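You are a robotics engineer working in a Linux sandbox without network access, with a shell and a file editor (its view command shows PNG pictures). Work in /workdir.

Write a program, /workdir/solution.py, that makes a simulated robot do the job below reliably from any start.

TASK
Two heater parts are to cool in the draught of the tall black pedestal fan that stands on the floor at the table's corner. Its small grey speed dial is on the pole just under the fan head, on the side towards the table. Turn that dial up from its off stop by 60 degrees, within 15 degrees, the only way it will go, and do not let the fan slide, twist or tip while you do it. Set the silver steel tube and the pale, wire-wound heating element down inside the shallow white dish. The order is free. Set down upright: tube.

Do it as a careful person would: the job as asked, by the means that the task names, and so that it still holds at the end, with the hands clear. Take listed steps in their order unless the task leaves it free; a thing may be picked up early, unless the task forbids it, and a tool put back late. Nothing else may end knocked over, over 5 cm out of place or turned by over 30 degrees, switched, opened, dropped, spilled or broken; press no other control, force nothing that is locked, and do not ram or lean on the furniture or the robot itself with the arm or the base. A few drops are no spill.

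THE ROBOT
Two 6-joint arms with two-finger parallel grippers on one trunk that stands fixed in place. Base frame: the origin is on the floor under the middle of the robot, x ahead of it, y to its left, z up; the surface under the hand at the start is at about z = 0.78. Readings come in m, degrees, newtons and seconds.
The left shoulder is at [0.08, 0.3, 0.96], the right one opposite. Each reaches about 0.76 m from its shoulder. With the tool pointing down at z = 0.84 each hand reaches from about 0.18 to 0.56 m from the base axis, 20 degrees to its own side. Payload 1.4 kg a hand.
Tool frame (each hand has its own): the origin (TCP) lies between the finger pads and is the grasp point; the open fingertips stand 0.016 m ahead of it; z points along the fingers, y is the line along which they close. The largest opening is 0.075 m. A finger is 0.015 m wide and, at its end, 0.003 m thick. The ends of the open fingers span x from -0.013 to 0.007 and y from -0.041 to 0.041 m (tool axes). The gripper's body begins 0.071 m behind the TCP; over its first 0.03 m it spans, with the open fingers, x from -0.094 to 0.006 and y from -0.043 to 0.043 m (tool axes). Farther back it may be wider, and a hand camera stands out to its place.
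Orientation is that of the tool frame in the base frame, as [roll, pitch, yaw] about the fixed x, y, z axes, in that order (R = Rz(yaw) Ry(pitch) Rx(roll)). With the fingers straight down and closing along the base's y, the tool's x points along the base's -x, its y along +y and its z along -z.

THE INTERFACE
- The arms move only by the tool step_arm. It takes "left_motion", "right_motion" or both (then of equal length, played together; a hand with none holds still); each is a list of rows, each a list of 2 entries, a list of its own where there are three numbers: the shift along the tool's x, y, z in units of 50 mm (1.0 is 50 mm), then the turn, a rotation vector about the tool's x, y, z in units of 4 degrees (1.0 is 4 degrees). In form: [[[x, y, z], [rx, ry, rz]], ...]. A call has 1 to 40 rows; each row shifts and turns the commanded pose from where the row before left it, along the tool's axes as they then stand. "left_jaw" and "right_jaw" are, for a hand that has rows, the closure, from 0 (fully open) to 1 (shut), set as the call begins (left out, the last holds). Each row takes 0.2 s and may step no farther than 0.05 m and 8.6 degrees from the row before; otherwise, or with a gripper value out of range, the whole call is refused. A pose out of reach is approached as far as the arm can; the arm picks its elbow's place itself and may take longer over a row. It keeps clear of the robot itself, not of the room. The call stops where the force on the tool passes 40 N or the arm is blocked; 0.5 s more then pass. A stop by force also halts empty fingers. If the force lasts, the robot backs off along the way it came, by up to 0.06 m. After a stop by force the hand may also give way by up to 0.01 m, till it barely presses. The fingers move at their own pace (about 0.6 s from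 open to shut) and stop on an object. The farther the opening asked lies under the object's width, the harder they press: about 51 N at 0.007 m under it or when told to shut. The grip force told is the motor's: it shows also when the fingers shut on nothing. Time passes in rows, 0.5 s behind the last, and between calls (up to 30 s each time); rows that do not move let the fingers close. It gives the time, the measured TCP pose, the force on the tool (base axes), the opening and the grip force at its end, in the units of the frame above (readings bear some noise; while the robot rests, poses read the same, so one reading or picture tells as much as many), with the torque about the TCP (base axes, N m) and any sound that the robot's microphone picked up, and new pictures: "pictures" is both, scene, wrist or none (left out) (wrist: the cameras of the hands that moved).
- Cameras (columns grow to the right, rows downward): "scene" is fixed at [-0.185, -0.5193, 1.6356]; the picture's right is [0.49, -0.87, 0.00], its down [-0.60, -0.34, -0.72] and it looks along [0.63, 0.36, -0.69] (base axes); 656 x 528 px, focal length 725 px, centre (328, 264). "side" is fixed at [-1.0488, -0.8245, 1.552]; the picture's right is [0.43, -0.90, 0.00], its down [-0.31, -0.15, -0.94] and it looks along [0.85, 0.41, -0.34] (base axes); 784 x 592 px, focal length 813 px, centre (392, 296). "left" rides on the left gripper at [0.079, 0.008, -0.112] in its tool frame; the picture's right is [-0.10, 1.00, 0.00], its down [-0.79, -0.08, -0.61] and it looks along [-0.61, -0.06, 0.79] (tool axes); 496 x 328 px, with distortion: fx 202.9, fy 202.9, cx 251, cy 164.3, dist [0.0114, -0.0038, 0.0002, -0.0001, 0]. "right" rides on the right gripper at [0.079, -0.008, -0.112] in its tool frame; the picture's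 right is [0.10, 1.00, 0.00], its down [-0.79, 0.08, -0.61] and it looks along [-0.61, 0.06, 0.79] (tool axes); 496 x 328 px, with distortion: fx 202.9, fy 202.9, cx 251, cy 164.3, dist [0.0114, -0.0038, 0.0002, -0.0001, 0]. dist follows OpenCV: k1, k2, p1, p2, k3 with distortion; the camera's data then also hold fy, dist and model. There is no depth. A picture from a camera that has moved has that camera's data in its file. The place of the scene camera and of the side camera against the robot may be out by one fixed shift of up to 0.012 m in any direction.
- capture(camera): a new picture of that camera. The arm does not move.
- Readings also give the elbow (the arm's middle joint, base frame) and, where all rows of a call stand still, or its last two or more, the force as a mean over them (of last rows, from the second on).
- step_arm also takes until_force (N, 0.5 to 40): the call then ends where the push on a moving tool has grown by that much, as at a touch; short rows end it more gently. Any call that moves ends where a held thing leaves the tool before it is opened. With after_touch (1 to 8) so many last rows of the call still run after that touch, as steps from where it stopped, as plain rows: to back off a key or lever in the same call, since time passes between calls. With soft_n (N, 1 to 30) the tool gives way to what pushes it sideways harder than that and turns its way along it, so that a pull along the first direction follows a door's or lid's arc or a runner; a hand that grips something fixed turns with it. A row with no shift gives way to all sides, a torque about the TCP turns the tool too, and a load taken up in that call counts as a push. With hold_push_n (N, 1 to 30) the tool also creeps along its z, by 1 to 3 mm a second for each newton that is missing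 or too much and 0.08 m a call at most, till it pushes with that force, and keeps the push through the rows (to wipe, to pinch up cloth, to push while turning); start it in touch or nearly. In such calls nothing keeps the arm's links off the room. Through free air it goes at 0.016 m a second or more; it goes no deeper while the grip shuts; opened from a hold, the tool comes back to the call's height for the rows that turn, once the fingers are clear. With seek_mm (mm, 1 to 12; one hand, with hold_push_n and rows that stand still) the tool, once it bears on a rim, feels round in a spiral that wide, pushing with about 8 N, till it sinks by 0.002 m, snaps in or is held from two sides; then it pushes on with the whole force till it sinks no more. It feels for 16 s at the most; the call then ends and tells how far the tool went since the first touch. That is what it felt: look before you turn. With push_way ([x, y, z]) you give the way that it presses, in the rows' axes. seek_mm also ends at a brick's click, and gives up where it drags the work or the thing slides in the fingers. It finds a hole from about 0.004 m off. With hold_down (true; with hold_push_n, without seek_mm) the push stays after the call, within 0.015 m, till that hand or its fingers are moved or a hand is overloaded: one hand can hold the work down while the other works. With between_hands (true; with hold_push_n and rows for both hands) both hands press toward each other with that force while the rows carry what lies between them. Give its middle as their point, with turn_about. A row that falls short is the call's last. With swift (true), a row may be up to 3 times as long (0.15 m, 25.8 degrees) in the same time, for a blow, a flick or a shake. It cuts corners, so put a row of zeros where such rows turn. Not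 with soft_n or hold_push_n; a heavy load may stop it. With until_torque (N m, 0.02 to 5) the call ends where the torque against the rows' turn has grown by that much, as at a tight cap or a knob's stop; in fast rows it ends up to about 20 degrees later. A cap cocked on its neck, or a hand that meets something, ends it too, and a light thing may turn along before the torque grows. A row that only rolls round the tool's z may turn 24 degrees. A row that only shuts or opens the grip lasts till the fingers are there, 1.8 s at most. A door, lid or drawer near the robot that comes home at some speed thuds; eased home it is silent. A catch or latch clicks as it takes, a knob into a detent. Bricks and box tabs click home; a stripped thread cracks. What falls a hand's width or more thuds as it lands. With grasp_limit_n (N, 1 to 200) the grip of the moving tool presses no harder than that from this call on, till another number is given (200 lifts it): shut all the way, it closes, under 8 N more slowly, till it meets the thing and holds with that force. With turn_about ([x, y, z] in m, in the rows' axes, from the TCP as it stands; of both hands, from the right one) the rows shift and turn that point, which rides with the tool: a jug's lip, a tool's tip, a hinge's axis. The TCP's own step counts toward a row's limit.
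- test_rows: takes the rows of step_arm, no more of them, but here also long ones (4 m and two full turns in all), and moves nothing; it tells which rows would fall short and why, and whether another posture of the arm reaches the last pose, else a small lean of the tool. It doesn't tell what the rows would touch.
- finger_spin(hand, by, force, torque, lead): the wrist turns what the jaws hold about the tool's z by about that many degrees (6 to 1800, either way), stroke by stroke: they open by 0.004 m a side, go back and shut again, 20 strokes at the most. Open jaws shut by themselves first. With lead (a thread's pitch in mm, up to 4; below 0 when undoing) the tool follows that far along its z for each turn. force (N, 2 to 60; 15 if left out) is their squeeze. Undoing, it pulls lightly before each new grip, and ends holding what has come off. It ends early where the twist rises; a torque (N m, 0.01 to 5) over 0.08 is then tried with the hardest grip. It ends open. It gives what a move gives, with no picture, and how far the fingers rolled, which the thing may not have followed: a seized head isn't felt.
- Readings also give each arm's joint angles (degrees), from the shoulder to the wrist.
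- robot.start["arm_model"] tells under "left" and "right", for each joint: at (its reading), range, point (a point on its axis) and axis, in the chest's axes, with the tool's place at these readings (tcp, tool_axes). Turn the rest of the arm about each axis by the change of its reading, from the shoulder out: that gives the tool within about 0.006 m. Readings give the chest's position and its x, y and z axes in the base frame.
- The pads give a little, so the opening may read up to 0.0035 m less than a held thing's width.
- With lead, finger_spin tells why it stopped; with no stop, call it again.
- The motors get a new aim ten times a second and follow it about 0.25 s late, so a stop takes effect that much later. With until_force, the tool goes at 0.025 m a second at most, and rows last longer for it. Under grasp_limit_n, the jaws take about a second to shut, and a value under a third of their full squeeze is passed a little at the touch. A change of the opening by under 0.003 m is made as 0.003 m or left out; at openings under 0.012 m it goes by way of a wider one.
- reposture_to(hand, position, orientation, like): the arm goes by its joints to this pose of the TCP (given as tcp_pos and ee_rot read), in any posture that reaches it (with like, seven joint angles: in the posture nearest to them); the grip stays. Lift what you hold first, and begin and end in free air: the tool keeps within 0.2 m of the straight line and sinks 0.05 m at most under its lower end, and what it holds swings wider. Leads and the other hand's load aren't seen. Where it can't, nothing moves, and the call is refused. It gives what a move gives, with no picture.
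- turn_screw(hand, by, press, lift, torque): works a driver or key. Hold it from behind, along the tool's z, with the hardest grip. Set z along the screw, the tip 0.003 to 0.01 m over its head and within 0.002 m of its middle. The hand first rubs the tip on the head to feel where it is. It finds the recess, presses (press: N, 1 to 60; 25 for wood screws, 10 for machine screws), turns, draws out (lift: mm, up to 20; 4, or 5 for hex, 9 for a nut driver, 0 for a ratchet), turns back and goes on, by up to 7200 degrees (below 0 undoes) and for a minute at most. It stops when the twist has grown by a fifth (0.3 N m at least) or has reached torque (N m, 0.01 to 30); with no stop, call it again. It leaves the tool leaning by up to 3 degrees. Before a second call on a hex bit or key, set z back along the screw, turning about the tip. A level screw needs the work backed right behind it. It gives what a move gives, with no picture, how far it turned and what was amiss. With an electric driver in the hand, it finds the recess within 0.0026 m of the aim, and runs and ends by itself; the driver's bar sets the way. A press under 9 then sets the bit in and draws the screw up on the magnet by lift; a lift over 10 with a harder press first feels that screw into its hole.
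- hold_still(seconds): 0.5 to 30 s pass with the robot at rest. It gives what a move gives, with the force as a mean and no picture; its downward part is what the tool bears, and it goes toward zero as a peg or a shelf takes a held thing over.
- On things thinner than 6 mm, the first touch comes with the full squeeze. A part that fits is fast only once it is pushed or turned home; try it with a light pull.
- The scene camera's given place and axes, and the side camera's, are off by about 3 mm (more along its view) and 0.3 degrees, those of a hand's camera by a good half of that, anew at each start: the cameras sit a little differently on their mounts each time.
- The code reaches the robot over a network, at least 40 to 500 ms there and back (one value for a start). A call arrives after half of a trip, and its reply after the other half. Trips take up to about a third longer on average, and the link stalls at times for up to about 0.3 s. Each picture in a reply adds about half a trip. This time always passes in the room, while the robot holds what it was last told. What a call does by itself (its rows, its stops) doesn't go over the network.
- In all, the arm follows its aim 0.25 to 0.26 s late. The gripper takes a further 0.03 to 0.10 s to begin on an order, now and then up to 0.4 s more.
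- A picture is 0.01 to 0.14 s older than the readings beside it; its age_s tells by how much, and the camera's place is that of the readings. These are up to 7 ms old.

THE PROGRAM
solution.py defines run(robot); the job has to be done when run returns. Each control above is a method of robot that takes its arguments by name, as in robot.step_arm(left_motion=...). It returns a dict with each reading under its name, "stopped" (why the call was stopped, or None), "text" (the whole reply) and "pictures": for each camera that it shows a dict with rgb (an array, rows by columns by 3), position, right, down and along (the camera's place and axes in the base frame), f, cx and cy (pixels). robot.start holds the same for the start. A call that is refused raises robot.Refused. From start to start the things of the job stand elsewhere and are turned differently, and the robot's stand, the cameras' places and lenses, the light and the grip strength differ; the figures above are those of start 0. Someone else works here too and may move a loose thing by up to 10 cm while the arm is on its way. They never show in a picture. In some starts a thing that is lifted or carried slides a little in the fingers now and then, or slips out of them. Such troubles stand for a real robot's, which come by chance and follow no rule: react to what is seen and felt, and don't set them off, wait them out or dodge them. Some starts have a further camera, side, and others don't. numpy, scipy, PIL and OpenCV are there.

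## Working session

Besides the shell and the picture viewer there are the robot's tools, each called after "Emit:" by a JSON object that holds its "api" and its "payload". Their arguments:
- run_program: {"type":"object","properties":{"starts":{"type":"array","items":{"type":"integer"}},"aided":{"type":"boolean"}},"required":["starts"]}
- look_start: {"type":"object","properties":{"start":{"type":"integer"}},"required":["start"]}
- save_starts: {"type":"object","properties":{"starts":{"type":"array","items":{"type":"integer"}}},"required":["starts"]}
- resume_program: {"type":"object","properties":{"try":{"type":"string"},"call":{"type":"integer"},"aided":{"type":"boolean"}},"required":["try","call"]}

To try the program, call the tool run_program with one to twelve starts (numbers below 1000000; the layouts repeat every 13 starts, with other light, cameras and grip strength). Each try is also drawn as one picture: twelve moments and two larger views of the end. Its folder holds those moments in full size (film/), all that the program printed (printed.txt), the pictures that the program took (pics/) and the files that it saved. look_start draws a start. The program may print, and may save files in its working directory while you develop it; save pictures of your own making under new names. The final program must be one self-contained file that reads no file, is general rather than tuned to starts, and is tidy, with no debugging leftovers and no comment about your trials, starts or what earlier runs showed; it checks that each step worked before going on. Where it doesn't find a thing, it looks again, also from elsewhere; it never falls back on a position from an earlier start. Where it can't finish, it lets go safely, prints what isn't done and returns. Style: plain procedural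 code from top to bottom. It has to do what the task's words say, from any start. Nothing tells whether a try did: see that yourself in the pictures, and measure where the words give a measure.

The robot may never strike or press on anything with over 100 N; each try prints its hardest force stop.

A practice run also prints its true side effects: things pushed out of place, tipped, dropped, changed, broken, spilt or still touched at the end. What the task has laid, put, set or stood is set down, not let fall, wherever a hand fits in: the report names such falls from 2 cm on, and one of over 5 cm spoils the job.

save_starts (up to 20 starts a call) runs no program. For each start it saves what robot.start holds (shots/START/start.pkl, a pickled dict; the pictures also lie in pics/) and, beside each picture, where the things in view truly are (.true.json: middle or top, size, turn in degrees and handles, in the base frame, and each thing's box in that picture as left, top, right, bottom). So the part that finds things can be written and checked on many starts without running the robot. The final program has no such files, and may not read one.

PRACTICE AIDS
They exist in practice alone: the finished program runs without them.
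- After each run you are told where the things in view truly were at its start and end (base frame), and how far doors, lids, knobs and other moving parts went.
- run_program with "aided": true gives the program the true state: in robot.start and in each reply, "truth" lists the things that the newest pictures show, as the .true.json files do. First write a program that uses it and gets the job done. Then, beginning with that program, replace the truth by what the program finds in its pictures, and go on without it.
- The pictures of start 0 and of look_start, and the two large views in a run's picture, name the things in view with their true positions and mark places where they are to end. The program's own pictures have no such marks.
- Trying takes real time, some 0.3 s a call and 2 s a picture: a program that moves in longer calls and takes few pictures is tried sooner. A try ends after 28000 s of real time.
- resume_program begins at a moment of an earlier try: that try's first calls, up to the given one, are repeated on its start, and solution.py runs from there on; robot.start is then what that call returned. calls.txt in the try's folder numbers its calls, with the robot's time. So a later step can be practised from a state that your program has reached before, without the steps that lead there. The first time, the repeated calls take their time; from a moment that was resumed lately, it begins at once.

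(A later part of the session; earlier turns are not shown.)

```bash
cd /workdir; cat src/p2.py
```

```text
# ---------------------------------------------------------------- what is believed
# One Gaussian holds the place (x, y, yaw, z, pitch, roll) of each object, the pose error of each fixed camera, and for
# each arm its joint offsets, its joint slack, a shift of the whole arm, and the error of its camera's mount.

PARTS = ("element", "tube")
THINGS = ("dish",) + PARTS
OBJECTS = ("bench", "fan") + THINGS
SIZES = {"right": 21, "left": 21, "scene": 6, "side": 6, **dict.fromkeys(OBJECTS, 6)}
SLOT = {name: np.arange(end - size, end) for (name, size), end in zip(SIZES.items(), np.cumsum(list(SIZES.values())))}
SLACK = np.array([0.2, 0.3, 0.35, 0.55, 0.45, 0.35])


def read_pose(reply, hand):
    rot = Rotation.from_euler("xyz", reply[hand + "_ee_rot"], degrees=True).as_matrix()
    return frame(rot, reply[hand + "_tcp_pos"])


def first_belief(reply):
    """The arms read best where they start: there the shift of the whole arm cancels the joint offsets."""
    spread = np.eye(sum(SIZES.values()))
    for name in ("scene", "side"):
        spread[SLOT[name], SLOT[name]] = [0.005] * 3 + [0.007] * 3
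    for hand in HANDS:
        slot = SLOT[hand]
        spread[slot, slot] = np.r_[0.8, 0.5, 0.6, 1.8, 2.8, 2.8, SLACK, [0.002] * 3, [0.003] * 3, [0.0015] * 3]
        q = solve_joints(hand, read_pose(reply, hand))
        tips = link_frames(hand, q + np.vstack([np.zeros(6), np.eye(6)]))[3][:, :3, 3]
        spread[slot[12:15]] -= (tips[1:] - tips[0]).T @ spread[slot[:6]]
    return np.zeros(len(spread)), spread @ spread.T


def true_pose(state, hand, reading):
    """Where the tool really is when it reads as this pose."""
    error = state[..., SLOT[hand]]
    q = solve_joints(hand, reading) + error[..., :6] + error[..., 6:12]
    return shift(error[..., 12:15]) @ link_frames(hand, q)[3]


def reading_joints(state, hand, pose):
    """What the joints read when the tool really is at this pose."""
    error = state[SLOT[hand]]
    return solve_joints(hand, shift(-error[12:15]) @ pose) - error[:6] - error[6:12]


def pose_of(values):
    x, y, yaw, z, pitch, roll = np.moveaxis(values, -1, 0)
    return flat(x, y, yaw, z) @ frame(turn(Y, pitch) @ turn(X, roll), 0 * Z)


def values_of(pose):
    (x, y, z), (a, b, c) = np.moveaxis(pose[..., :3, 3], -1, 0), np.moveaxis(pose[..., 2, :3], -1, 0)
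    return np.stack([x, y, yaw_of(pose), z, *np.degrees([np.arctan2(-a, np.hypot(b, c)), np.arctan2(b, c)])], -1)


def place_of(state, name):
    return pose_of(state[..., SLOT[name]])


def camera_of(state, view):
    error = state[..., SLOT[view["name"]][-6:]]
    camera = view["camera"] @ frame(rotmat(error[..., :3]), error[..., 3:])
    if view["name"] not in HANDS:
        return camera
    return true_pose(state, view["name"], view["reading"]) @ inverse(view["reading"]) @ camera


def assume(belief, slot, mean, spread):
    """A belief in which these entries are started afresh."""
    state, cov = belief[0].copy(), belief[1].copy()
    state[slot], cov[slot], cov[:, slot] = mean, 0, 0
    cov[slot, slot] = np.square(spread)
    return state, cov


def loosen(belief, slot, keep, spread):
    """A belief in which these entries have wandered: they keep a share of their value and gain some doubt."""
    state, cov = belief[0].copy(), belief[1].copy()
    state[slot] *= keep
    cov[slot] *= keep
    cov[:, slot] *= keep
    cov[slot, slot] += np.square(spread)
    return state, cov


# ---------------------------------------------------------------- pictures


def project(view, camera, points):
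    """Pixels of points; those behind or far beside the lens land outside the picture."""
    p = carry(inverse(camera), points)
    xy = p[..., :2] / np.maximum(p[..., 2:], 0.005)
    r = np.minimum(xy[..., :1] ** 2 + xy[..., 1:] ** 2, 3)
    return xy * (1 + view["dist"][0] * r + view["dist"][1] * r * r) * view["focal"] + view["centre"]


def sample(image, pixels):
    """Interpolated picture values at pixels of any array shape; zero outside."""
    points = np.clip(pixels, -9, 9999).reshape(-1, 2).astype(np.float32)
    grid = np.pad(points, ((0, 512 - len(points) % 512), (0, 0))).reshape(-1, 512, 2)
    values = cv2.remap(image, grid, None, cv2.INTER_LINEAR).reshape(grid.shape[0] * 512, -1)
    return values[:len(points)].reshape(pixels.shape[:-1] + image.shape[2:])


def corners(low, high):
    return np.stack(combos(*zip(low, high)), -1).astype(float)


def cover(view, pose, points, grow=3):
    """Mark as hidden the part of the picture that the convex body with these corners takes up."""
    pixels = np.clip(project(view, view["camera"], carry(pose, points)), -4000, 4000)
    hull = cv2.convexHull(pixels.round().astype(np.int32))
    cv2.fillConvexPoly(view["free"], hull, 0)
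    cv2.polylines(view["free"], [hull], True, 0, 2 * grow + 1)


def camera_frame(picture):
    axes = np.array([picture[k] for k in ("right", "down", "along")]).T
    return frame(Rotation.from_matrix(axes).as_matrix(), picture["position"])


def make_view(reply, name):
    """A picture (as logarithms, so that light does not matter) with its camera, and with the robot masked out."""
    picture = reply["pictures"][name]
    rgb = picture["rgb"].astype(np.float32)
    view = {"name": name, "camera": camera_frame(picture), "dist": picture.get("dist", (0, 0)),
            "centre": np.array([picture["cx"], picture["cy"]]),
            "focal": np.array([picture["f"], picture.get("fy", picture["f"])]),
            "image": np.log(cv2.GaussianBlur(rgb, (0, 0), 0.6) + 10), "evidence": None,
            "free": np.pad(np.ones(np.subtract(rgb.shape[:2], 4), np.float32), 2)}
    view["pale"] = np.percentile(view["image"][::4, ::4], 90, (0, 1))
    if name in HANDS:
        tool = view["reading"] = read_pose(reply, name)
        half = reply[name + "_width"] / 2
        finger = np.vstack([corners([-0.006, half, 0.015], [0.007, half + 0.003, 0.015]),
                            corners([-0.08, half, -0.075], [0.009, half + 0.022, -0.061])])
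        for body in (finger, finger * [1, -1, 1], corners([-0.094, -0.046, -0.09], [0.009, 0.046, -0.061])):
            cover(view, tool, body)
        return view
    cover(view, DECK[1], corners(-DECK[2], DECK[2]), 1)
    for hand in HANDS:
        centres, radii = body_balls(hand, solve_joints(hand, read_pose(reply, hand)), reply[hand + "_width"])
        sizes = picture["f"] * (radii + 0.004) / np.maximum(carry(inverse(view["camera"]), centres)[:, 2], 0.1)
        for pixel, size in zip(np.clip(project(view, view["camera"], centres), -4000, 4000), sizes):
            cv2.circle(view["free"], pixel.astype(int).tolist(), int(size), 0, -1)
    return view


# ---------------------------------------------------------------- edge models
# A model gives, for an eye in the object's frame, one row for each point on an edge: its place, the edge's
# direction, and what lies to the left of it as the eye sees it (1: the brighter side, -1: the darker, 0: either).


def circle(radius, z, count=24):
    a = np.linspace(0, 2 * np.pi, count, endpoint=False)
    return np.stack([radius * np.cos(a), radius * np.sin(a), np.full(count, z)], -1)


def rectangle(a, b, z):
    return np.array([[-a, -b, z], [a, -b, z], [a, b, z], [-a, b, z]])


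def lathe(*rings):
    return np.vstack([circle(radius, z) for radius, z in rings])


def facing(points, height):
    """Points turned from about z to about x, at this height."""
    return points[:, [2, 0, 1]] + height * Z


def trace(path, sign, step, closed=True):
    path = np.vstack([path, path[:1]] if closed else [path])
    way = np.r_[0, np.cumsum(np.linalg.norm(np.diff(path, axis=0), axis=1))]
    count = max(int(round(way[-1] / step)), 1)
    marks = (np.arange(count) + 0.5) / count * way[-1]
    points = np.stack([np.interp(marks, way, c) for c in path.T], -1)
    return np.c_[points, unit(np.diff(path, axis=0))[np.searchsorted(way, marks) - 1], np.full(count, sign)]


def outline(points, eye, sign, step, along=None):
    """The silhouette of a convex body, with the body to its left; if an axis is given, only the parts along it."""
    ahead = unit(points.mean(0) - eye)
    right = unit(np.cross(ahead, [0.3, 0.2, 1]))
    rays = (points - eye) / np.maximum((points - eye) @ ahead, 0.005)[:, None]
    plane = np.stack([rays @ right, rays @ np.cross(right, ahead)], -1).astype(np.float32)
    edges = trace(points[cv2.convexHull(plane, returnPoints=False)[:, 0]], sign, step)
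    return edges if along is None else edges[np.abs(edges[:, 3:6] @ along) > 0.9]


def fan_edges(eye):
    box = np.vstack([corners(-half, half) for half in [0.03, 0.03, 0.055] - 0.008 * (1 - np.eye(3))]) + DIAL_Z * Z
    motor = facing(lathe((0.055, -0.115), (0.0675, -0.071), (0.0675, 0.1), (0.052, 0.115)), HEAD_Z)
    edges = [outline(lathe((POLE_RADIUS, 0.1), (POLE_RADIUS, 0.88)), eye, -1, 0.025, Z),
             outline(lathe((POLE_RADIUS, 1.02), (POLE_RADIUS, 1.07)), eye, -1, 0.012, Z),
             trace(circle(0.2, 0.017), 0, 0.045), outline(box, eye, -1, 0.007), outline(motor, eye, -1, 0.02)]
    sight = eye - [DIAL_OUT, 0, DIAL_Z]
    if np.linalg.norm(sight) < 0.35:
        rims = [(DIAL_RADIUS - inset, DIAL_OUT + s * (DIAL_HALF - 0.002 + inset)) for s in (-1, 1) for inset in (0, 0.002)]
        edges.append(outline(facing(lathe(*rims), DIAL_Z), eye, 0, 0.002))
        if unit(sight)[0] > 0.1:
            for centre in circle(0.0256, 0, 6)[:4]:
                edges.append(trace(facing(rectangle(0.0099, 0.0054, 0.0316) + centre, DIAL_Z), 1, 0.004))
    else:
        for side in (1, -1):
            hoop = trace(facing(circle(CAGE_RADIUS - 0.002, CAGE_OUT - 0.002, 90), HEAD_Z), side, 0.05)
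            hoop[:, :3] += side * 0.004 * unit(np.cross(eye - hoop[:, :3], hoop[:, 3:6]))
            edges.append(hoop)
    return np.vstack(edges)


def bench_edges(eye):
    rim = np.array([[0, -BENCH_WIDTH, 0], [0, 0, 0], [0.9, 0, 0]])
    edges = [trace(rim, -1, 0.015, False), outline(corners(*POST).clip(max=0.3), eye, 0, 0.04, Z)]
    for side, outward, depth in ((rim[:2], -X, 0.028), (rim[1:], Y, 0.068)):
        if eye @ outward > 0.3 * eye[2]:
            edges.append(trace(side - depth * Z, -1, 0.03, False))
    return np.vstack(edges)


def dish_edges(eye):
    foot = trace(rectangle(*(DISH_HALF - 0.006), 0), 1, 0.016)
    foot = foot[(np.cross(foot[:, 3:6], Z) * unit(eye - foot[:, :3])).sum(1) > 0.35]
    return np.vstack([trace(rectangle(*DISH_HALF, DISH_HEIGHT), 1, 0.01),
                      trace(rectangle(*(DISH_HALF - DISH_WALL), DISH_HEIGHT), -1, 0.01), foot])


def tube_edges(eye, fallen=False):
    """The steel mirrors what is round it: from afar it looks dark, and lying down its flanks do."""
    close = np.linalg.norm(eye) < 0.25
    body, rings = outline(lathe((TUBE_RADIUS, 0.004 * (not fallen)), (TUBE_RADIUS, TUBE_HEIGHT)), eye, 0, 0.005), []
    body[:, 6] = -1 * (np.abs(body[:, 5]) > 0.9 if fallen else not close)
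    if eye[2] > TUBE_HEIGHT + 0.02:
        body, rings = body[body[:, 2] < TUBE_HEIGHT - 0.003], [trace(circle(TUBE_RADIUS - 0.0009, TUBE_HEIGHT), -1, 0.004)]
    if eye[2] < -0.02:
        body, rings = body[body[:, 2] > 0.003], [trace(circle(TUBE_RADIUS - 0.0009, 0), 1, 0.004)]
    if close and not fallen:
        rings.append(outline(lathe((FOOT_RADIUS, 0.0005), (FOOT_RADIUS, 0.003)), eye, 0, 0.005))
    return np.vstack([body] + rings)


def element_edges(eye):
    middle = ELEMENT_HALF[2] * Z
    edges = [outline(corners([-0.042, -0.0142, -0.0142], [0.042, 0.0142, 0.0142]) + middle, eye, 0, 0.006, X)]
    for side in turn(X, [0, 90, 180, 270]):
        if unit((eye - middle) * [0.35, 1, 1]) @ side[:, 2] > 0.55:
            coil = trace(rectangle(0.038, 0.009, 0.0095) @ side.T + middle, -1, 0.006)
            plates = trace(rectangle(0.0417, 0.012, 0.0155) @ side.T + middle, -1, 0.003)
            edges += [coil[np.abs(coil[:, 3]) > 0.9], plates[np.abs(plates[:, 3]) < 0.1]]
    if np.linalg.norm(eye) < 0.25:
        whole = outline(corners([-0.0497, -0.0149, -0.0149], [0.0497, 0.0149, 0.0149]) + middle, eye, 0, 0.004)
        edges.append(whole[np.abs(whole[:, 0]) > 0.043])
    return np.vstack(edges)


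def model_of(name, pose):
    if toppled(name, pose):
        return lambda eye: tube_edges(eye, True)
    return {"fan": fan_edges, "bench": bench_edges, "dish": dish_edges, "tube": tube_edges, "element": element_edges}[name]


DARK_SPOTS = {"tube": lathe((0.008, TUBE_HEIGHT), (0.012, TUBE_HEIGHT)),
              "element": np.stack(combos(np.linspace(-0.033, 0.033, 12), *[[-0.004, 0.004]] * 2), -1) + ELEMENT_HALF[2] * Z}


# ---------------------------------------------------------------- fitting the models to pictures


def edge_pixels(view, eye, edges):
    """Where the edge points lie in the picture and the direction to their left; eye: the camera in their frame."""
    pixels = project(view, eye, edges[:, :3])
    along = unit(project(view, eye, edges[:, :3] + 0.001 * edges[:, 3:6]) - pixels)
    return pixels, np.stack([along[..., 1], -along[..., 0]], -1)


def find_edges(view, eye, edges, reach):
    """For each edge point: its pixel and normal, how far along the normal an edge lies, and how clear that is."""
    pixels, normals = edge_pixels(view, eye, edges)
    marks = np.arange(-reach - 1.5, reach + 1.6, 0.5)
    line = pixels[:, None] + marks[:, None] * normals[:, None]
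    beside = normals[:, None, ::-1] * [1, -1]
    colours = sum(sample(view["image"], line + k * beside) for k in (-1, 0, 1)) / 3
    step, sign = colours[:, 4:] - colours[:, :-4], edges[:, 6:]
    strength = np.where(sign == 0, np.hypot(step.mean(-1), 2 * step.std(-1)), step.mean(-1) * sign)
    strength *= sample(view["free"], line[:, 2:-2]) > 0.99
    marks, left, middle, right = marks[3:-3], strength[:, :-2], strength[:, 1:-1], strength[:, 2:]
    peaks = np.where((middle > left) & (middle >= right), np.tanh(middle / 0.11), 0)
    rows, best = np.arange(len(edges)), np.argmax(peaks * np.exp(-(marks / reach) ** 2), 1)
    a, b, c = left[rows, best], middle[rows, best], right[rows, best]
    offsets = marks[best] + 0.25 * (a - c) / np.minimum(a - 2 * b + c, -1e-9)
    return pixels, normals, np.clip(offsets, -reach, reach), np.maximum(peaks[rows, best], 0)


def obstacles_of(state, names, room):
    return [obstacle for name in names for obstacle in object_obstacles(name, place_of(state, name), room)]


def in_sight(view, camera, points, shades):
    """Which points are in the picture and hidden neither by the robot nor by these obstacles."""
    seen = sample(view["free"], project(view, camera, points)) > 0.99
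    rays = camera[:3, 3] - points[seen, None]
    steps = np.r_[np.arange(0.008, 0.1, 0.008), np.arange(0.1, 1.3, 0.025)][:, None]
    rays = points[seen, None] + unit(rays) * np.minimum(steps, np.linalg.norm(rays, axis=-1, keepdims=True))
    seen[seen] = np.all([distance(obstacle, rays).min(1) > -0.001 for obstacle in [DECK] + shades], 0)
    return seen


def visible_edges(state, view, name, known):
    camera, pose = camera_of(state, view), place_of(state, name)
    edges = model_of(name, pose)((inverse(pose) @ camera)[:3, 3])
    pixels = project(view, camera, carry(pose, edges[:, :3]))
    edges = edges[np.unique(np.c_[pixels // 2, edges[:, 6]], axis=0, return_index=True)[1]]
    shades = obstacles_of(state, known, -0.002)
    if name == "fan":
        shades = [obstacle for obstacle in shades if obstacle[0] != "cage"]
        shades.append(rod(pose @ frame(turn(Y, 90), DIAL_Z * Z), DIAL_RADIUS - 0.002, DIAL_OUT - 0.003, DIAL_OUT + 0.003))
    return edges[in_sight(view, camera, carry(pose, edges[:, :3]), shades)]


def unexplained(state, view, known):
    """The picture with the edges of these objects masked out, so that they cannot be taken for something else."""
    free = view["free"].copy()
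    for name in known:
        edges, eye = visible_edges(state, view, name, known), eyes_of(state, view, name)
        ends = edges[:, None, :3] + edges[:, None, 3:6] * [[-0.008], [0.008]]
        cv2.polylines(free, project(view, eye, ends).round().astype(np.int32), False, 0, 3)
    return {**view, "free": free, "evidence": None}


def darkness(state, views, name, known):
    """How much darker than the bench around it the tube's bore or the element's coil looks, where it shows best."""
    pose, shades, options = place_of(state, name), obstacles_of(state, known, -0.002), [(0, 0)]
    for view in views:
        camera, shades_of_grey = camera_of(state, view), []
        for points in (carry(pose, DARK_SPOTS[name]), carry(pose, lathe((0.06, 0), (0.075, 0)))):
            points = points[in_sight(view, camera, points, shades)]
            shades_of_grey.append(sample(view["image"], project(view, camera, points)).mean(-1))
        dark, pale = shades_of_grey
        if len(dark) > 15 and len(pale) > 5:
            options.append((len(dark) / np.linalg.norm((camera - pose)[:3, 3]), np.percentile(pale, 75) - np.median(dark)))
    return max(options)[1]


def sheen(view, eyes):
    """For poses of the camera in a toppled tube's frame: how clearly a colourless bright streak runs from end to end
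    and no farther, and how dark the bore looks."""
    eye = eyes[:, :3, 3]
    ring = turn(Z, np.degrees(np.arctan2(eye[:, 1:2], eye[:, :1])) + [-62, -40, -22, -7, 7, 22, 40, 62]) @ X * TUBE_RADIUS
    along = np.r_[-0.014, np.linspace(0.008, TUBE_HEIGHT - 0.008, 6), TUBE_HEIGHT + 0.014]
    pixels = project(view, eyes[:, None], ring[:, None] + along[:, None, None] * Z)
    (red, green, blue), seen = (sample(view["image"], pixels) - view["pale"]).T, sample(view["free"], pixels).T.min(0) > 0.99
    ridge = blue - np.maximum(np.minimum.accumulate(blue), np.minimum.accumulate(blue[::-1])[::-1])
    ridge *= seen & ((2 * green - red - blue).max(0) < 0.16)
    streak = np.tanh(np.minimum(ridge[:, 1:], ridge[:, :-1]).max(0) / 0.6)
    end = eye.clip(0, TUBE_HEIGHT * Z)
    pixels = project(view, eyes, circle(0.008, 0, 5) + end[:, None])
    bore = ((view["pale"] - sample(view["image"], pixels)).min(-1) - 0.8).clip(-0.3, 0.6) * sample(view["free"], pixels)
    bore = 1.7 * bore.mean(1) * np.abs(unit(eye - end)[:, 2]).clip(0, 0.4)
    return 0.2 * streak[1:-1].sum(0) - 0.3 * (streak[0] + streak[-1]) - 0.033 * seen[1:-1].sum(0) + bore


def groove_depth(state, view, top):
    """How clearly the tube's streaks break off and come back just before an end, as they do at the bead round its foot."""
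    eye = (END_FOR_END if top else np.eye(4)) @ eyes_of(state, view, "tube")
    along, around = np.arange(-0.006, 0.025, 0.0005), np.degrees(np.arctan2(eye[1, 3], eye[0, 3])) + np.arange(-65, 66, 5)
    pixels = project(view, eye, turn(Z, around) @ X * TUBE_RADIUS + along[:, None, None] * Z)
    if eye[2, 3] < 0 or sample(view["free"], pixels).mean() < 0.9:
        return 0
    grey = np.exp(sample(view["image"], pixels).mean(-1))
    grey -= grey.mean(1, keepdims=True)
    streaks = grey[along > 0.012].mean(0)
    like = np.clip(grey @ streaks / (streaks @ streaks + 1), 0, 1)
    banks = np.minimum(np.maximum.accumulate(like), np.maximum.accumulate(like[::-1])[::-1])
    return (banks - like)[along < 0.012].max()


def brassiness(state, view, known):
    """How clearly the element's terminals show at each end of its top, +y side, underside and -y side (nan: unseen)."""
    pose, camera, scores = place_of(state, "element"), camera_of(state, view), np.full((4, 2), np.nan)
    shades = obstacles_of(state, [name for name in known if name != "element"], -0.002)
    patch = np.stack(combos(np.linspace(0.0435, 0.0495, 5), np.linspace(-0.012, 0.012, 17), [ELEMENT_HALF[2]]), -1)
    for face, end in np.ndindex(scores.shape):
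        side = pose @ frame(turn(X, -90 * face) @ turn(Z, 180 * end), ELEMENT_HALF[2] * Z)
        points = carry(side, patch)
        if unit(camera[:3, 3] - points.mean(0)) @ side[:3, 2] > 0.35 and in_sight(view, camera, points, shades).mean() > 0.8:
            yellow = sample(view["image"], project(view, camera, points)) @ [0.5, 0.5, -1]
            scores[face, end] = np.percentile(yellow, 88) - np.percentile(yellow, 30)
    return scores


def evidence_maps(view):
    """Half-size maps of how much an edge of each direction and kind stands out, for 5 tolerances."""
    image, maps = cv2.pyrDown(view["image"]), []
    gx, gy = cv2.Sobel(image, cv2.CV_32F, 1, 0) / 4, cv2.Sobel(image, cv2.CV_32F, 0, 1) / 4
    for a in np.arange(16) * np.pi / 8:
        across, along = gx * np.cos(a) + gy * np.sin(a), gy * np.cos(a) - gx * np.sin(a)
        skew = 2 * np.sqrt((along ** 2).mean(-1))
        maps.append([across.mean(-1) - skew, np.sqrt((across ** 2).mean(-1)) - skew])
    maps = np.tanh(np.maximum(np.array(maps, np.float32), 0) / 0.1).reshape((32,) + image.shape[:2])
    free = cv2.erode(view["free"], np.ones((3, 3)))[::2, ::2]
    levels = []
    for size in (1, 3, 5, 9, 15):
        kernel = cv2.getStructuringElement(cv2.MORPH_ELLIPSE, (size, size))
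        spread = np.array([cv2.blur(cv2.dilate(m * free, kernel), (size, size)) for m in maps])
        spread = spread.reshape((16, 2) + free.shape)
        levels.append((100 * free * (spread - 0.7 * spread.mean(0) - 0.2)).astype(np.int8))
    return np.array(levels)


def match(view, name, pose, eyes, metres, pixels, most=50):
    """Scores for many poses of the camera in the frame of an object that stands or lies like this, with a tolerance in
    metres plus pixels."""
    if view["evidence"] is None:
        view["evidence"] = evidence_maps(view)
    height, width = view["evidence"].shape[-2:]
    scores, groups = np.zeros(len(eyes)), np.round(unit(eyes[:, :3, 3]) * 5) @ [1, 11, 121]
    for group in np.unique(groups):
        members = np.flatnonzero(groups == group)
        edges = model_of(name, pose)(eyes[members, :3, 3].mean(0))
        if len(edges) == 0:
            continue
        edges = edges[::len(edges) // most + 1]
        spots, normals = edge_pixels(view, eyes[members], edges)
        ranges = np.linalg.norm(edges[:, :3] - eyes[members, None, :3, 3], axis=-1)
        level = np.searchsorted([1.5, 3, 6, 11], pixels + metres * view["focal"][0] / ranges)
        way = np.round(np.arctan2(normals[..., 1], normals[..., 0]) * 8 / np.pi).astype(int) + 8 * (edges[:, 6] < 0)
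        u, v = np.moveaxis(np.clip(spots / 2 + 0.5, 0, [width - 1, height - 1]).astype(int), -1, 0)
        scores[members] = view["evidence"][level, way % 16, (edges[:, 6] == 0) * 1, v, u].mean(1) / 100
    return scores + sheen(view, eyes) if toppled(name, pose) else scores


def eyes_of(states, view, name):
    return inverse(place_of(states, name)) @ camera_of(states, view)


def refine(belief, state, views, names, known, reaches=(6, 4, 3, 2, 2)):
    """Fit the edges from this state on. Returns the new belief, a score, and each object's (found, visible) edges."""
    mean, cov = belief
    prior, nudges = np.linalg.inv(cov), 0.01 * np.sqrt(np.diag(cov))
    for index, reach in enumerate(reaches):
        if index in (0, 2):
            parts = [(view, name, visible_edges(state, view, name, known)) for view in views for name in names]
        hessian, pull, tally = prior.copy(), prior @ (mean - state), {name: np.zeros(2) for name in names}
        for view, name, edges in parts:
            if len(edges) < 4:
                continue
            slot = np.r_[SLOT[view["name"]], SLOT[name]]
            pixels, normals, offsets, clear = find_edges(view, eyes_of(state, view, name), edges, reach)
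            moved = project(view, eyes_of(state + np.diag(nudges)[slot], view, name), edges[:, :3])
            slopes = ((moved - pixels) * normals).sum(-1) / nudges[slot, None]
            weights = clear / (1 + (3 * offsets / reach) ** 2) * min(0.6, 40 / len(edges))
            hessian[np.ix_(slot, slot)] += slopes * weights @ slopes.T
            pull[slot] += slopes @ (weights * offsets)
            showing = 0.7 if toppled(name, place_of(state, name)) else 1
            tally[name] += (clear * np.exp(-(offsets / 1.5) ** 2)).sum(), showing * len(edges)
        state = state + np.linalg.solve(hessian, pull)
    score = sum(found - 0.3 * visible for found, visible in tally.values()) - (state - mean) @ prior @ (state - mean)
    for view, name, edges in parts:
        if toppled(name, place_of(state, name)):
            score += 2 * min(len(edges), 20) * sheen(view, eyes_of(state[None], view, name))[0]
    return (state, np.linalg.inv(hessian)), score, tally


def align(belief, views, names, known, hints=()):
    """Search the likely states for the one that fits the pictures best, and refine it."""
    rng, (mean, cov) = np.random.default_rng(0), belief
    root, draws = np.linalg.cholesky(cov), np.zeros((1, len(mean)))
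    for width, tolerance in ((1.1, 7), (0.4, 4), (0.2, 2)):
        draws = np.vstack([draws, np.repeat(draws, 600 // len(draws), 0) + width * rng.normal(size=(600, len(mean)))])
        states = mean + draws @ root.T
        scores = sum(match(view, name, place_of(mean, name), eyes_of(states, view, name), 0, tolerance, 90)
                     for view in views for name in names)
        draws = draws[np.argsort(-scores)[:20]]
    starts = [mean, *hints, *(mean + draws[:2] @ root.T)]
    return max((refine(belief, start, views, names, known) for start in starts), key=lambda fit: fit[1])


def search(belief, views, name, places, step, swing, count=4):
    """The best few distinct places for an object, from a grid with these steps (m, degrees). What shows well in one
    picture counts for more than what shows poorly in all."""
    (state, cov), rng = belief, np.random.default_rng(0)
    states = state + rng.normal(size=(30, len(state))) @ np.linalg.cholesky(cov).T
    doubts = [0.8 * view["focal"][0] * np.linalg.norm(camera_of(states, view)[:, :3, 2].std(0)) for view in views]

    def score(places, metres):
        poses, total = pose_of(places), 0
        for view, doubt in zip(views, doubts):
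            eyes = inverse(poses) @ camera_of(state, view)
            fit = match(view, name, poses[0], eyes, metres, doubt)
            if name in DARK_SPOTS and not toppled(name, poses[0]):
                dark = (view["pale"] - view["image"]).mean(-1).clip(0.1, 1).astype(np.float32) * view["free"]
                fit = (fit + 0.1) * sample(dark, project(view, eyes, DARK_SPOTS[name][::5])).mean(1)
            total = total + (fit if toppled(name, poses[0]) else fit * np.abs(fit))
        return total

    scores, found = score(places, 0.6 * step), []
    for _ in range(3 * count):
        best = places[np.argmax(scores)]
        scores[np.linalg.norm(places[:, :2] - best[:2], axis=1) < 1.6 * step] *= 0.35
        near = best + rng.uniform(-1, 1, (150, 6)) * [step, step, swing, 0, 0, 0]
        near_scores = score(near, 0.15 * step)
        found.append((near_scores.max(), near[np.argmax(near_scores)]))
    return [place for _, place in sorted(found, key=lambda f: -f[0])[:count]]
```

```bash
cd /workdir; cat src/p3.py src/p5.py
```

```text
# ---------------------------------------------------------------- moving
# The job is one dictionary: the robot, its last reply, the belief, the objects found so far, the part that is held
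# with the tool's pose in that part's frame, and for each hand the commanded pose, the way its joints last moved, and
# its joints at the last look.


def start_job(robot):
    reply = robot.start
    return {"robot": robot, "reply": reply, "belief": first_belief(reply), "known": [], "expected": THINGS,
            "held": None, "grip": None, "set down": set(), "fallen": set(), "clicks": 0, "rng": np.random.default_rng(0),
            "command": {hand: read_pose(reply, hand) for hand in HANDS},
            "lean": {hand: np.zeros(6) for hand in HANDS},
            "looked": {hand: solve_joints(hand, read_pose(reply, hand)) for hand in HANDS}}


def place(job, name):
    return place_of(job["belief"][0], name)


def missing(job):
    return [name for name in job["expected"] if name not in job["known"]]


def forget(job, name):
    job["known"] = [other for other in job["known"] if other != name]


def joints_read(job, hand):
    return solve_joints(hand, read_pose(job["reply"], hand))


def tool_pose(job, hand):
    return true_pose(job["belief"][0], hand, read_pose(job["reply"], hand))


def opening_of(job, hand):
    return job["reply"][hand + "_width"]


def load_of(job, slide=0.0):
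    """Balls in the tool frame that cover the held part, also if it should slide down so far in the fingers."""
    if job["held"] is None:
        return None
    balls = np.vstack([thing_balls(job["held"]) - [0, 0, drop, 0] for drop in {0, slide}])
    return np.c_[carry(inverse(job["grip"]), balls[:, :3]), balls[:, 3]]


def own_body(job, hand):
    other = HANDS[hand == "right"]
    return [DECK, MAST] + arm_obstacles(other, joints_read(job, other), 0.03)


def surroundings(job, hand, room):
    """All that an arm must keep clear of. While a thing is missing, it may stand anywhere on the bench."""
    obstacles = obstacles_of(job["belief"][0], [name for name in job["known"] if name != job["held"]], room)
    if "bench" in job["known"] and missing(job):
        obstacles.append(block(place(job, "bench"), [0, -BENCH_WIDTH, 0], [2.5, 0, TUBE_HEIGHT + DISH_FLOOR], room))
    return obstacles + own_body(job, hand)


def reach_margin(job, hand, poses):
    """The joints at these poses, and by how many degrees they keep within reach; one less for each missing mm."""
    q = solve_joints(hand, poses)
    margin = np.minimum(joint_margin(q), joint_margin(reading_joints(job["belief"][0], hand, poses)))
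    return q, margin - 1000 * apart(link_frames(hand, q)[3], poses)[0]


def leeway(job, hand, poses, opening):
    """How far the arm keeps from its surroundings at these poses (-1 where it cannot reach), and its joints there."""
    q, margin = reach_margin(job, hand, poses)
    free = np.full(margin.shape, -1.0)
    if np.any(margin > 4):
        free[margin > 4] = clearance(hand, q[margin > 4], opening, surroundings(job, hand, 0), load_of(job))
    return free, q


def send(job, hand, poses, opening=None, **options):
    """Command these poses, one a row unless a step is too long for that. Returns why the arm stopped, or None."""
    poses = np.concatenate([job["command"][hand][None], poses])
    metres, degrees = apart(poses[:-1], poses[1:])
    parts = np.maximum(metres / 0.048, degrees / 8.3).astype(int) + 1
    poses = np.concatenate([between(a, b, np.arange(1, n + 1) / n) for a, b, n in zip(poses, poses[1:], parts)])
    if opening is not None:
        options[hand + "_jaw"] = float(np.clip(1 - opening / FULL_OPENING, 0, 1))
    for batch in np.array_split(poses, (len(poses) + 39) // 40):
        steps = inverse(np.concatenate([job["command"][hand][None], batch[:-1]])) @ batch
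        rows = np.stack([steps[:, :3, 3] / 0.05, np.degrees(rotvec(steps[:, :3, :3])) / 4], 1).tolist()
        try:
            job["reply"] = reply = job["robot"].step_arm(**{hand + "_motion": rows}, **options)
        except job["robot"].Refused:
            return "refused"
        job["clicks"] += "click" in str(reply.get("heard"))
        lost = reply["stopped"] or "out of reach" in reply["text"] or apart(batch[-1], read_pose(reply, hand))[0] > 0.05
        job["command"][hand] = read_pose(reply, hand) if lost else batch[-1]
        if lost:
            debug("lost", job=job, hand=hand)
            return reply["stopped"] or "fell short"
    return None


def dead_band(hand, q):
    """How far each joint trails its command, in degrees: friction grows with the lever that a joint bears."""
    upper, fore, wrist, tool = (f[:2, 3] for f in link_frames(hand, q))
    levers = np.linalg.norm(tool - np.array([upper, fore, wrist]), axis=1)
    return np.r_[0.2, [0, 0.25, 0.3] + levers * [1.35, 0.6, 1.6], 0.3, 0.25]


def follow(job, hand, poses, speed=0.1, **options):
    """Lead the tool through these true poses, with a soft start and stop and with friction made up for."""
    q = np.vstack([joints_read(job, hand), reading_joints(job["belief"][0], hand, poses)])
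    path = link_frames(hand, q)[3]
    metres, degrees = apart(path[:-1], path[1:])
    way = np.r_[0, np.cumsum(np.maximum(metres, degrees * max(0.003, speed / 30)) + 1e-9)]
    count = int(np.ceil(way[-1] / (speed * 0.2))) + 2
    ramp = np.minimum(np.minimum(np.arange(count), np.arange(count)[::-1]) + 0.7, 2)
    q = np.stack([np.interp(np.r_[0, np.cumsum(ramp)] / ramp.sum() * way[-1], way, c) for c in q.T], -1)
    lean, aims = job["lean"][hand], []
    sag = solve_joints(hand, job["command"][hand]) - q[0] - lean * dead_band(hand, q[0])
    for before, after in zip(q, q[1:]):
        lean = np.clip(lean + (after - before) / 0.15, -1, 1)
        aims.append(after + sag + lean * dead_band(hand, after))
    job["lean"][hand] = lean
    return send(job, hand, link_frames(hand, np.clip(aims, JOINT_LOW + 3, JOINT_HIGH))[3], **options)


def glide(job, hand, goal, speed=0.08, **options):
    return follow(job, hand, between(tool_pose(job, hand), goal, np.linspace(0.1, 1, 10)), speed, **options)


def settle(job, hand, goal, within=0.002, tries=3):
    """Lead the soft arm on until it has come to the goal; ease off if it is held up. Returns the distance that is left."""
    for _ in range(tries):
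        metres, degrees = apart(tool_pose(job, hand), goal)
        if (metres < within and degrees < 1.5) or glide(job, hand, goal, 0.04):
            break
        short = (goal - tool_pose(job, hand))[:3, 3]
        if np.linalg.norm(short) > 0.009 + 0.15 * metres:
            send(job, hand, shift(-short) @ job["command"][hand][None])
            break
    return apart(tool_pose(job, hand), goal)[0]


def set_jaws(job, hand, opening, rows=3, **options):
    return send(job, hand, np.array([job["command"][hand]] * rows), opening, **options)


def travel(job, hand, goal, room=0.015, speed=0.18, **options):
    """Go to a pose round the obstacles. Returns whether the arm got there."""
    start, end = solve_joints(hand, np.array([tool_pose(job, hand), goal]))
    path = plan_joint_path(hand, start, end, opening_of(job, hand), surroundings(job, hand, room), load_of(job, 0.025))
    return path is not None and not follow(job, hand, path, speed, **options)


def rise(job, hand):
    """Take the hand up and back in a straight line, just far enough to have room."""
    now = tool_pose(job, hand)
    back, up = combos(np.arange(0, 0.101, 0.02), np.arange(0, 0.161, 0.02))
    offsets = up[:, None] * Z + back[:, None] * unit((arm_base(hand) - now[:3, 3]) * [1, 1, 0])
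    free = leeway(job, hand, shift(np.linspace(0, offsets, 7)) @ now, opening_of(job, hand))[0]
    worth = np.minimum(free[-1], 0.035) + 5 * np.minimum(free.min(0) - min(free[0, 0], 0.01), 0) - 0.05 * up - 0.08 * back
    if np.argmax(worth) > 0:
        glide(job, hand, shift(offsets[np.argmax(worth)]) @ now)


# ---------------------------------------------------------------- looking


def photograph(job, hand, pictures="wrist"):
    """New pictures, with the arm at rest. The slack of its joints has changed by as much as they have moved."""
    send(job, hand, job["command"][hand][None], pictures=pictures)
    q = joints_read(job, hand)
    keep = min(0.9, np.exp(-np.linalg.norm(q - job["looked"][hand]) / 40))
    job["belief"] = loosen(job["belief"], SLOT[hand][6:12], keep, SLACK * np.sqrt(1 - keep ** 2))
    job["looked"][hand] = q
    return [make_view(job["reply"], name) for name in job["reply"]["pictures"]]


def camera_mount(job, hand):
    """The hand's camera in its tool frame."""
    start = job["robot"].start
    return inverse(read_pose(start, hand)) @ camera_frame(start["pictures"][hand])


def aim_camera(job, hand, target, eyes, above):
    """Tool poses, at random rolls, that put the camera at these places with the target in view, at least so many
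    degrees above the middle of the picture, where the fingers end."""
    ahead, rng = unit(target - eyes), job["rng"]
    right = unit(np.cross(rng.normal(size=eyes.shape), ahead))
    rot = np.stack([right, np.cross(ahead, right), ahead], -1)
    rot = rot @ turn(X, -rng.uniform(above, 24 + above / 3, len(eyes))) @ turn(Y, rng.uniform(-25, 25, len(eyes)))
    return frame(rot, eyes) @ inverse(camera_mount(job, hand))


def go_to_view(job, hand, target, eyes, merits, room, posture=None, above=0):
    """Bring the camera to the best of these places that has room and needs no strange posture."""
    poses = aim_camera(job, hand, target, eyes, above)
    free, q = leeway(job, hand, poses, opening_of(job, hand))
    strange = np.linalg.norm((q - (joints_read(job, hand) if posture is None else posture)) * [1, 1, 1, 1, 1, 0.5], axis=1)
    worth = merits - strange / 120 + 60 * np.minimum(free - room, 0) + np.minimum(joint_margin(q) - 20, 0) / 30
    return any(travel(job, hand, poses[i], room / 2) for i in np.argsort(-worth)[:4] if free[i] > room / 2)
# ---------------------------------------------------------------- choosing the grips and the spots
# A step takes a part to the dish, or to a spot on the bench where it can be gripped better. There a toppled tube may be
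# laid on its side, and an element that has rolled over is set on an edge, from which it tips on to its next face.
# Eight numbers from -1 to 1 choose how: the tool's tilt, the grip's place along the part, the side that the tool comes
# from, the spot's x, y and yaw, the sidestep and the skew.

PART_WIDTH = {"element": 0.028, "tube": 2 * TUBE_RADIUS}
TAKE_ROOM, LEAVE_ROOM, HOVER, GRIP_FORCE = 0.028, 0.02, 0.07, 25
MARGINS = {"fan": (0.012, 0.05), "bench": (0.005, 0.035), "dish": (0.002, 0.025), "element": (0.004, 0.035),
           "tube": (0.005, 0.04)}


def grip_of(name, goal, pose, choice):
    """The tool's pose in the frame of a part that stands or lies like this."""
    tilt, along, side = 70 * choice[..., 0], choice[..., 1:2], 180 * choice[..., 2]
    if name == "element":
        height = 0.029 if goal == "edge" else 0.022
        return frame(turn(Z, 180 * np.round(side / 180)) @ turn(Y, 180 - tilt), 0.03 * along * X + height * Z)
    if toppled(name, pose):
        way = np.where(side < 0, -1, 1)
        return frame(turn(Z, -90 * way) @ turn(Y, 180 - way * (90 + tilt)), (0.052 + 0.035 * along) * Z + 0.004 * Y)
    return frame(turn(Z, side) @ turn(Y, 180 - tilt), (0.064 + 0.018 * along) * Z)


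def open_grip(job, name, goal, pose, choice):
    """The tool's pose in the part's frame before the jaws shut, and their opening. A fallen part may lie against
    something: they then come down off its middle and draw it away. One that lies crosswise far out can only be taken
    askew, to be brought nearer."""
    grip, opening = grip_of(name, goal, pose, choice), PART_WIDTH[name] + TAKE_ROOM
    sidestep = 0.02 if toppled(name, pose) else 0.01 * (name == "element" and name in job["fallen"])
    if goal == "nearer":
        grip[..., :3, :3], opening = turn(Y if name == "tube" else Z, 45 * choice[..., 7]) @ grip[..., :3, :3], FULL_OPENING
    return grip @ shift(sidestep * choice[..., 6:7] * Y), opening


def spot_of(job, name, goal, choice):
    x, y, yaw = np.moveaxis(choice[..., 3:6], -1, 0)
    if goal == "dish":
        return place(job, goal) @ flat(0.07 * x, 0.05 * y, 180 * yaw, DISH_FLOOR)
    spot = place(job, "bench") @ flat(0.35 + 0.27 * x, 0.1 * y - 0.18, 180 * yaw, 0)
    return spot @ {"bench": np.eye(4), "side": lying(name), "nearer": lying(name), "edge": ON_EDGE}[goal]


def backed(pose, metres):
    """The tool drawn back from a pose: between straight up and along its fingers, or along them if one is underneath."""
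    return shift(metres * unit(Z * (np.abs(pose[..., 2:3, 1]) < 0.6) - pose[..., :3, 2])) @ pose


def strains(job, hand, steps, choices):
    """For each row of choices, how tight each of its margins is: 0 is ample, 1 is the least that will do."""
    def strain(margin, least, ample):
        return np.maximum(ample - margin, 0) / (ample - least)

    def room_from(other, centres, radii):
        return gap(object_obstacles(other, np.eye(4), 0), carry(inverse(where[other]), centres), radii)

    where, rows = {name: place(job, name) for name in job["known"]}, []
    for index, ((name, goal), choice) in enumerate(zip(steps, np.swapaxes(choices, 0, 1))):
        in_hand, others = index == 0 and name == job["held"], [other for other in where if other != name]
        grip = job["grip"] if in_hand else grip_of(name, goal, where[name], choice)
        spot, balls = spot_of(job, name, goal, choice), thing_balls(name)
        start, jaws = open_grip(job, name, goal, where[name], choice)
        ends = [(spot @ grip, PART_WIDTH[name] + LEAVE_ROOM, 0.05)] + [(where[name] @ start, jaws, 0.07)] * (not in_hand)
        for pose, opening, back in ends:
            poses = np.array([pose, shift(HOVER * Z) @ pose, backed(pose, back)])
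            q, margin = reach_margin(job, hand, poses)
            between_jaws = beads([0, -opening / 2, 0.01, 0.003], [0, opening / 2, 0.01, 0.003], 7)
            centres, radii = body_balls(hand, q, opening, between_jaws)
            fingertips = np.linalg.norm(centres - poses[..., None, :3, 3], axis=-1, keepdims=True) < 0.045
            rows += [strain(margin.min(0), 5, 35), strain(gap(own_body(job, hand), centres, radii).min(0), 0, 0.04)]
            for other in others:
                points = centres + 0.025 * Z * fingertips if other == "bench" else centres
                rows.append(strain(room_from(other, points, radii).min(0), *MARGINS[other]))
        if goal == "nearer" and not in_hand:
            way_in = np.array([backed(where[name] @ start, back) for back in (0, 0.012, 0.024)])
            fingers = hand_balls(hand, jaws)
            rows.append(strain(room_from(name, carry(way_in, fingers[:, :3]), fingers[:, 3]).min(0), 0, 0.015))
        for other in [other for other in others if other in THINGS and other != goal]:
            rows.append(strain(room_from(other, carry(spot, balls[:, :3]), balls[:, 3]), *MARGINS[other]))
        walls = wall_gap(inverse(where["dish"]) @ spot, name)
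        rows.append(strain(walls, 0.004, 0.028) if goal == "dish" else strain(-walls, 0, 0.05))
        rows += [0.7 * np.abs(choice[:, 1]), 0.8 * np.abs(choice[:, 6])]
        where[name] = spot @ inverse(ON_EDGE) @ shift(2 * ELEMENT_HALF * Y) if goal == "edge" else spot
    return np.transpose(rows)


def choose(job, hand, steps, seed=None, rounds=50):
    """Breed the best choices for these steps. Returns their cost, their tightest strain, and themselves."""
    rng = job["rng"]
    brood = rng.uniform(-1, 1, (600, len(steps), 8)) if seed is None else seed[None]
    pool, costs = brood[:0], np.zeros(0)
    for niche in np.linspace(0.9 if seed is None else 0, -0.3, rounds):
        pool, costs = np.concatenate([pool, brood]), np.r_[costs, (strains(job, hand, steps, brood) ** 3).sum(1)]
        pool, costs = pool[np.argsort(costs)[:200]], np.sort(costs)[:200]
        outdone = np.tril(np.abs(pool[:, None] - pool).max((2, 3)) < niche, -1).any(1)
        pool, costs = pool[~outdone][:24], costs[~outdone][:24]
        parents = np.where(rng.random((200, len(steps))) < 0.15, *rng.integers(len(pool), size=(2, 200, 1)))
        sizes = np.exp(rng.uniform(-4, 0.3, (200, len(steps), 1))) * (rng.random((200, len(steps), 8)) < 0.4)
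        brood = pool[parents, np.arange(len(steps))] + sizes * rng.normal(size=sizes.shape)
        brood[..., 2::3] = (brood[..., 2::3] + 1) % 2 - 1
        brood = brood.clip(-1, 1)
    return costs[0], strains(job, hand, steps, pool[:1]).max(), pool[0]


def plan_roll(job, hand):
    steps = [("element", "edge"), ("element", "dish")]
    _, tightest, choices = choose(job, hand, steps)
    debug("roll", round(tightest, 2), choices.round(2).tolist())
    return (steps, choices) if tightest < 1.1 else None


def plan_steps(job, hand, parts):
    """The steps and choices that get these parts, or else one of them, into the dish with the most room; None if there
    is too little."""
    direct = [[(name, "dish") for name in order] for order in sorted({tuple(parts), tuple(parts[::-1])})]
    stages = [(name, "bench") for name in parts] + [(name, "side") for name in parts if toppled(name, place(job, name))]
    plans = []
    for starts in ([[]], [[stage] for stage in stages], [[(name, "nearer")] for name in parts if name in job["fallen"]]):
        for steps in [start + rest for start in starts for rest in direct]:
            cost, tightest, choices = choose(job, hand, steps)
            debug("plan", steps, round(cost, 2), round(tightest, 2), choices.round(2).tolist())
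            plans.append((cost + 0.8 * len(steps) + 0.3 * (steps[-1][0] == "element"), tightest, steps, choices))
        cost, tightest, steps, choices = min(plans, key=lambda plan: plan[0] + 5 * (plan[1] > 1))
        if tightest < 0.85:
            break
    if tightest < 1.1:
        return steps, choices
    return None if len(parts) == 1 else plan_steps(job, hand, parts[:1]) or plan_steps(job, hand, parts[1:])
```

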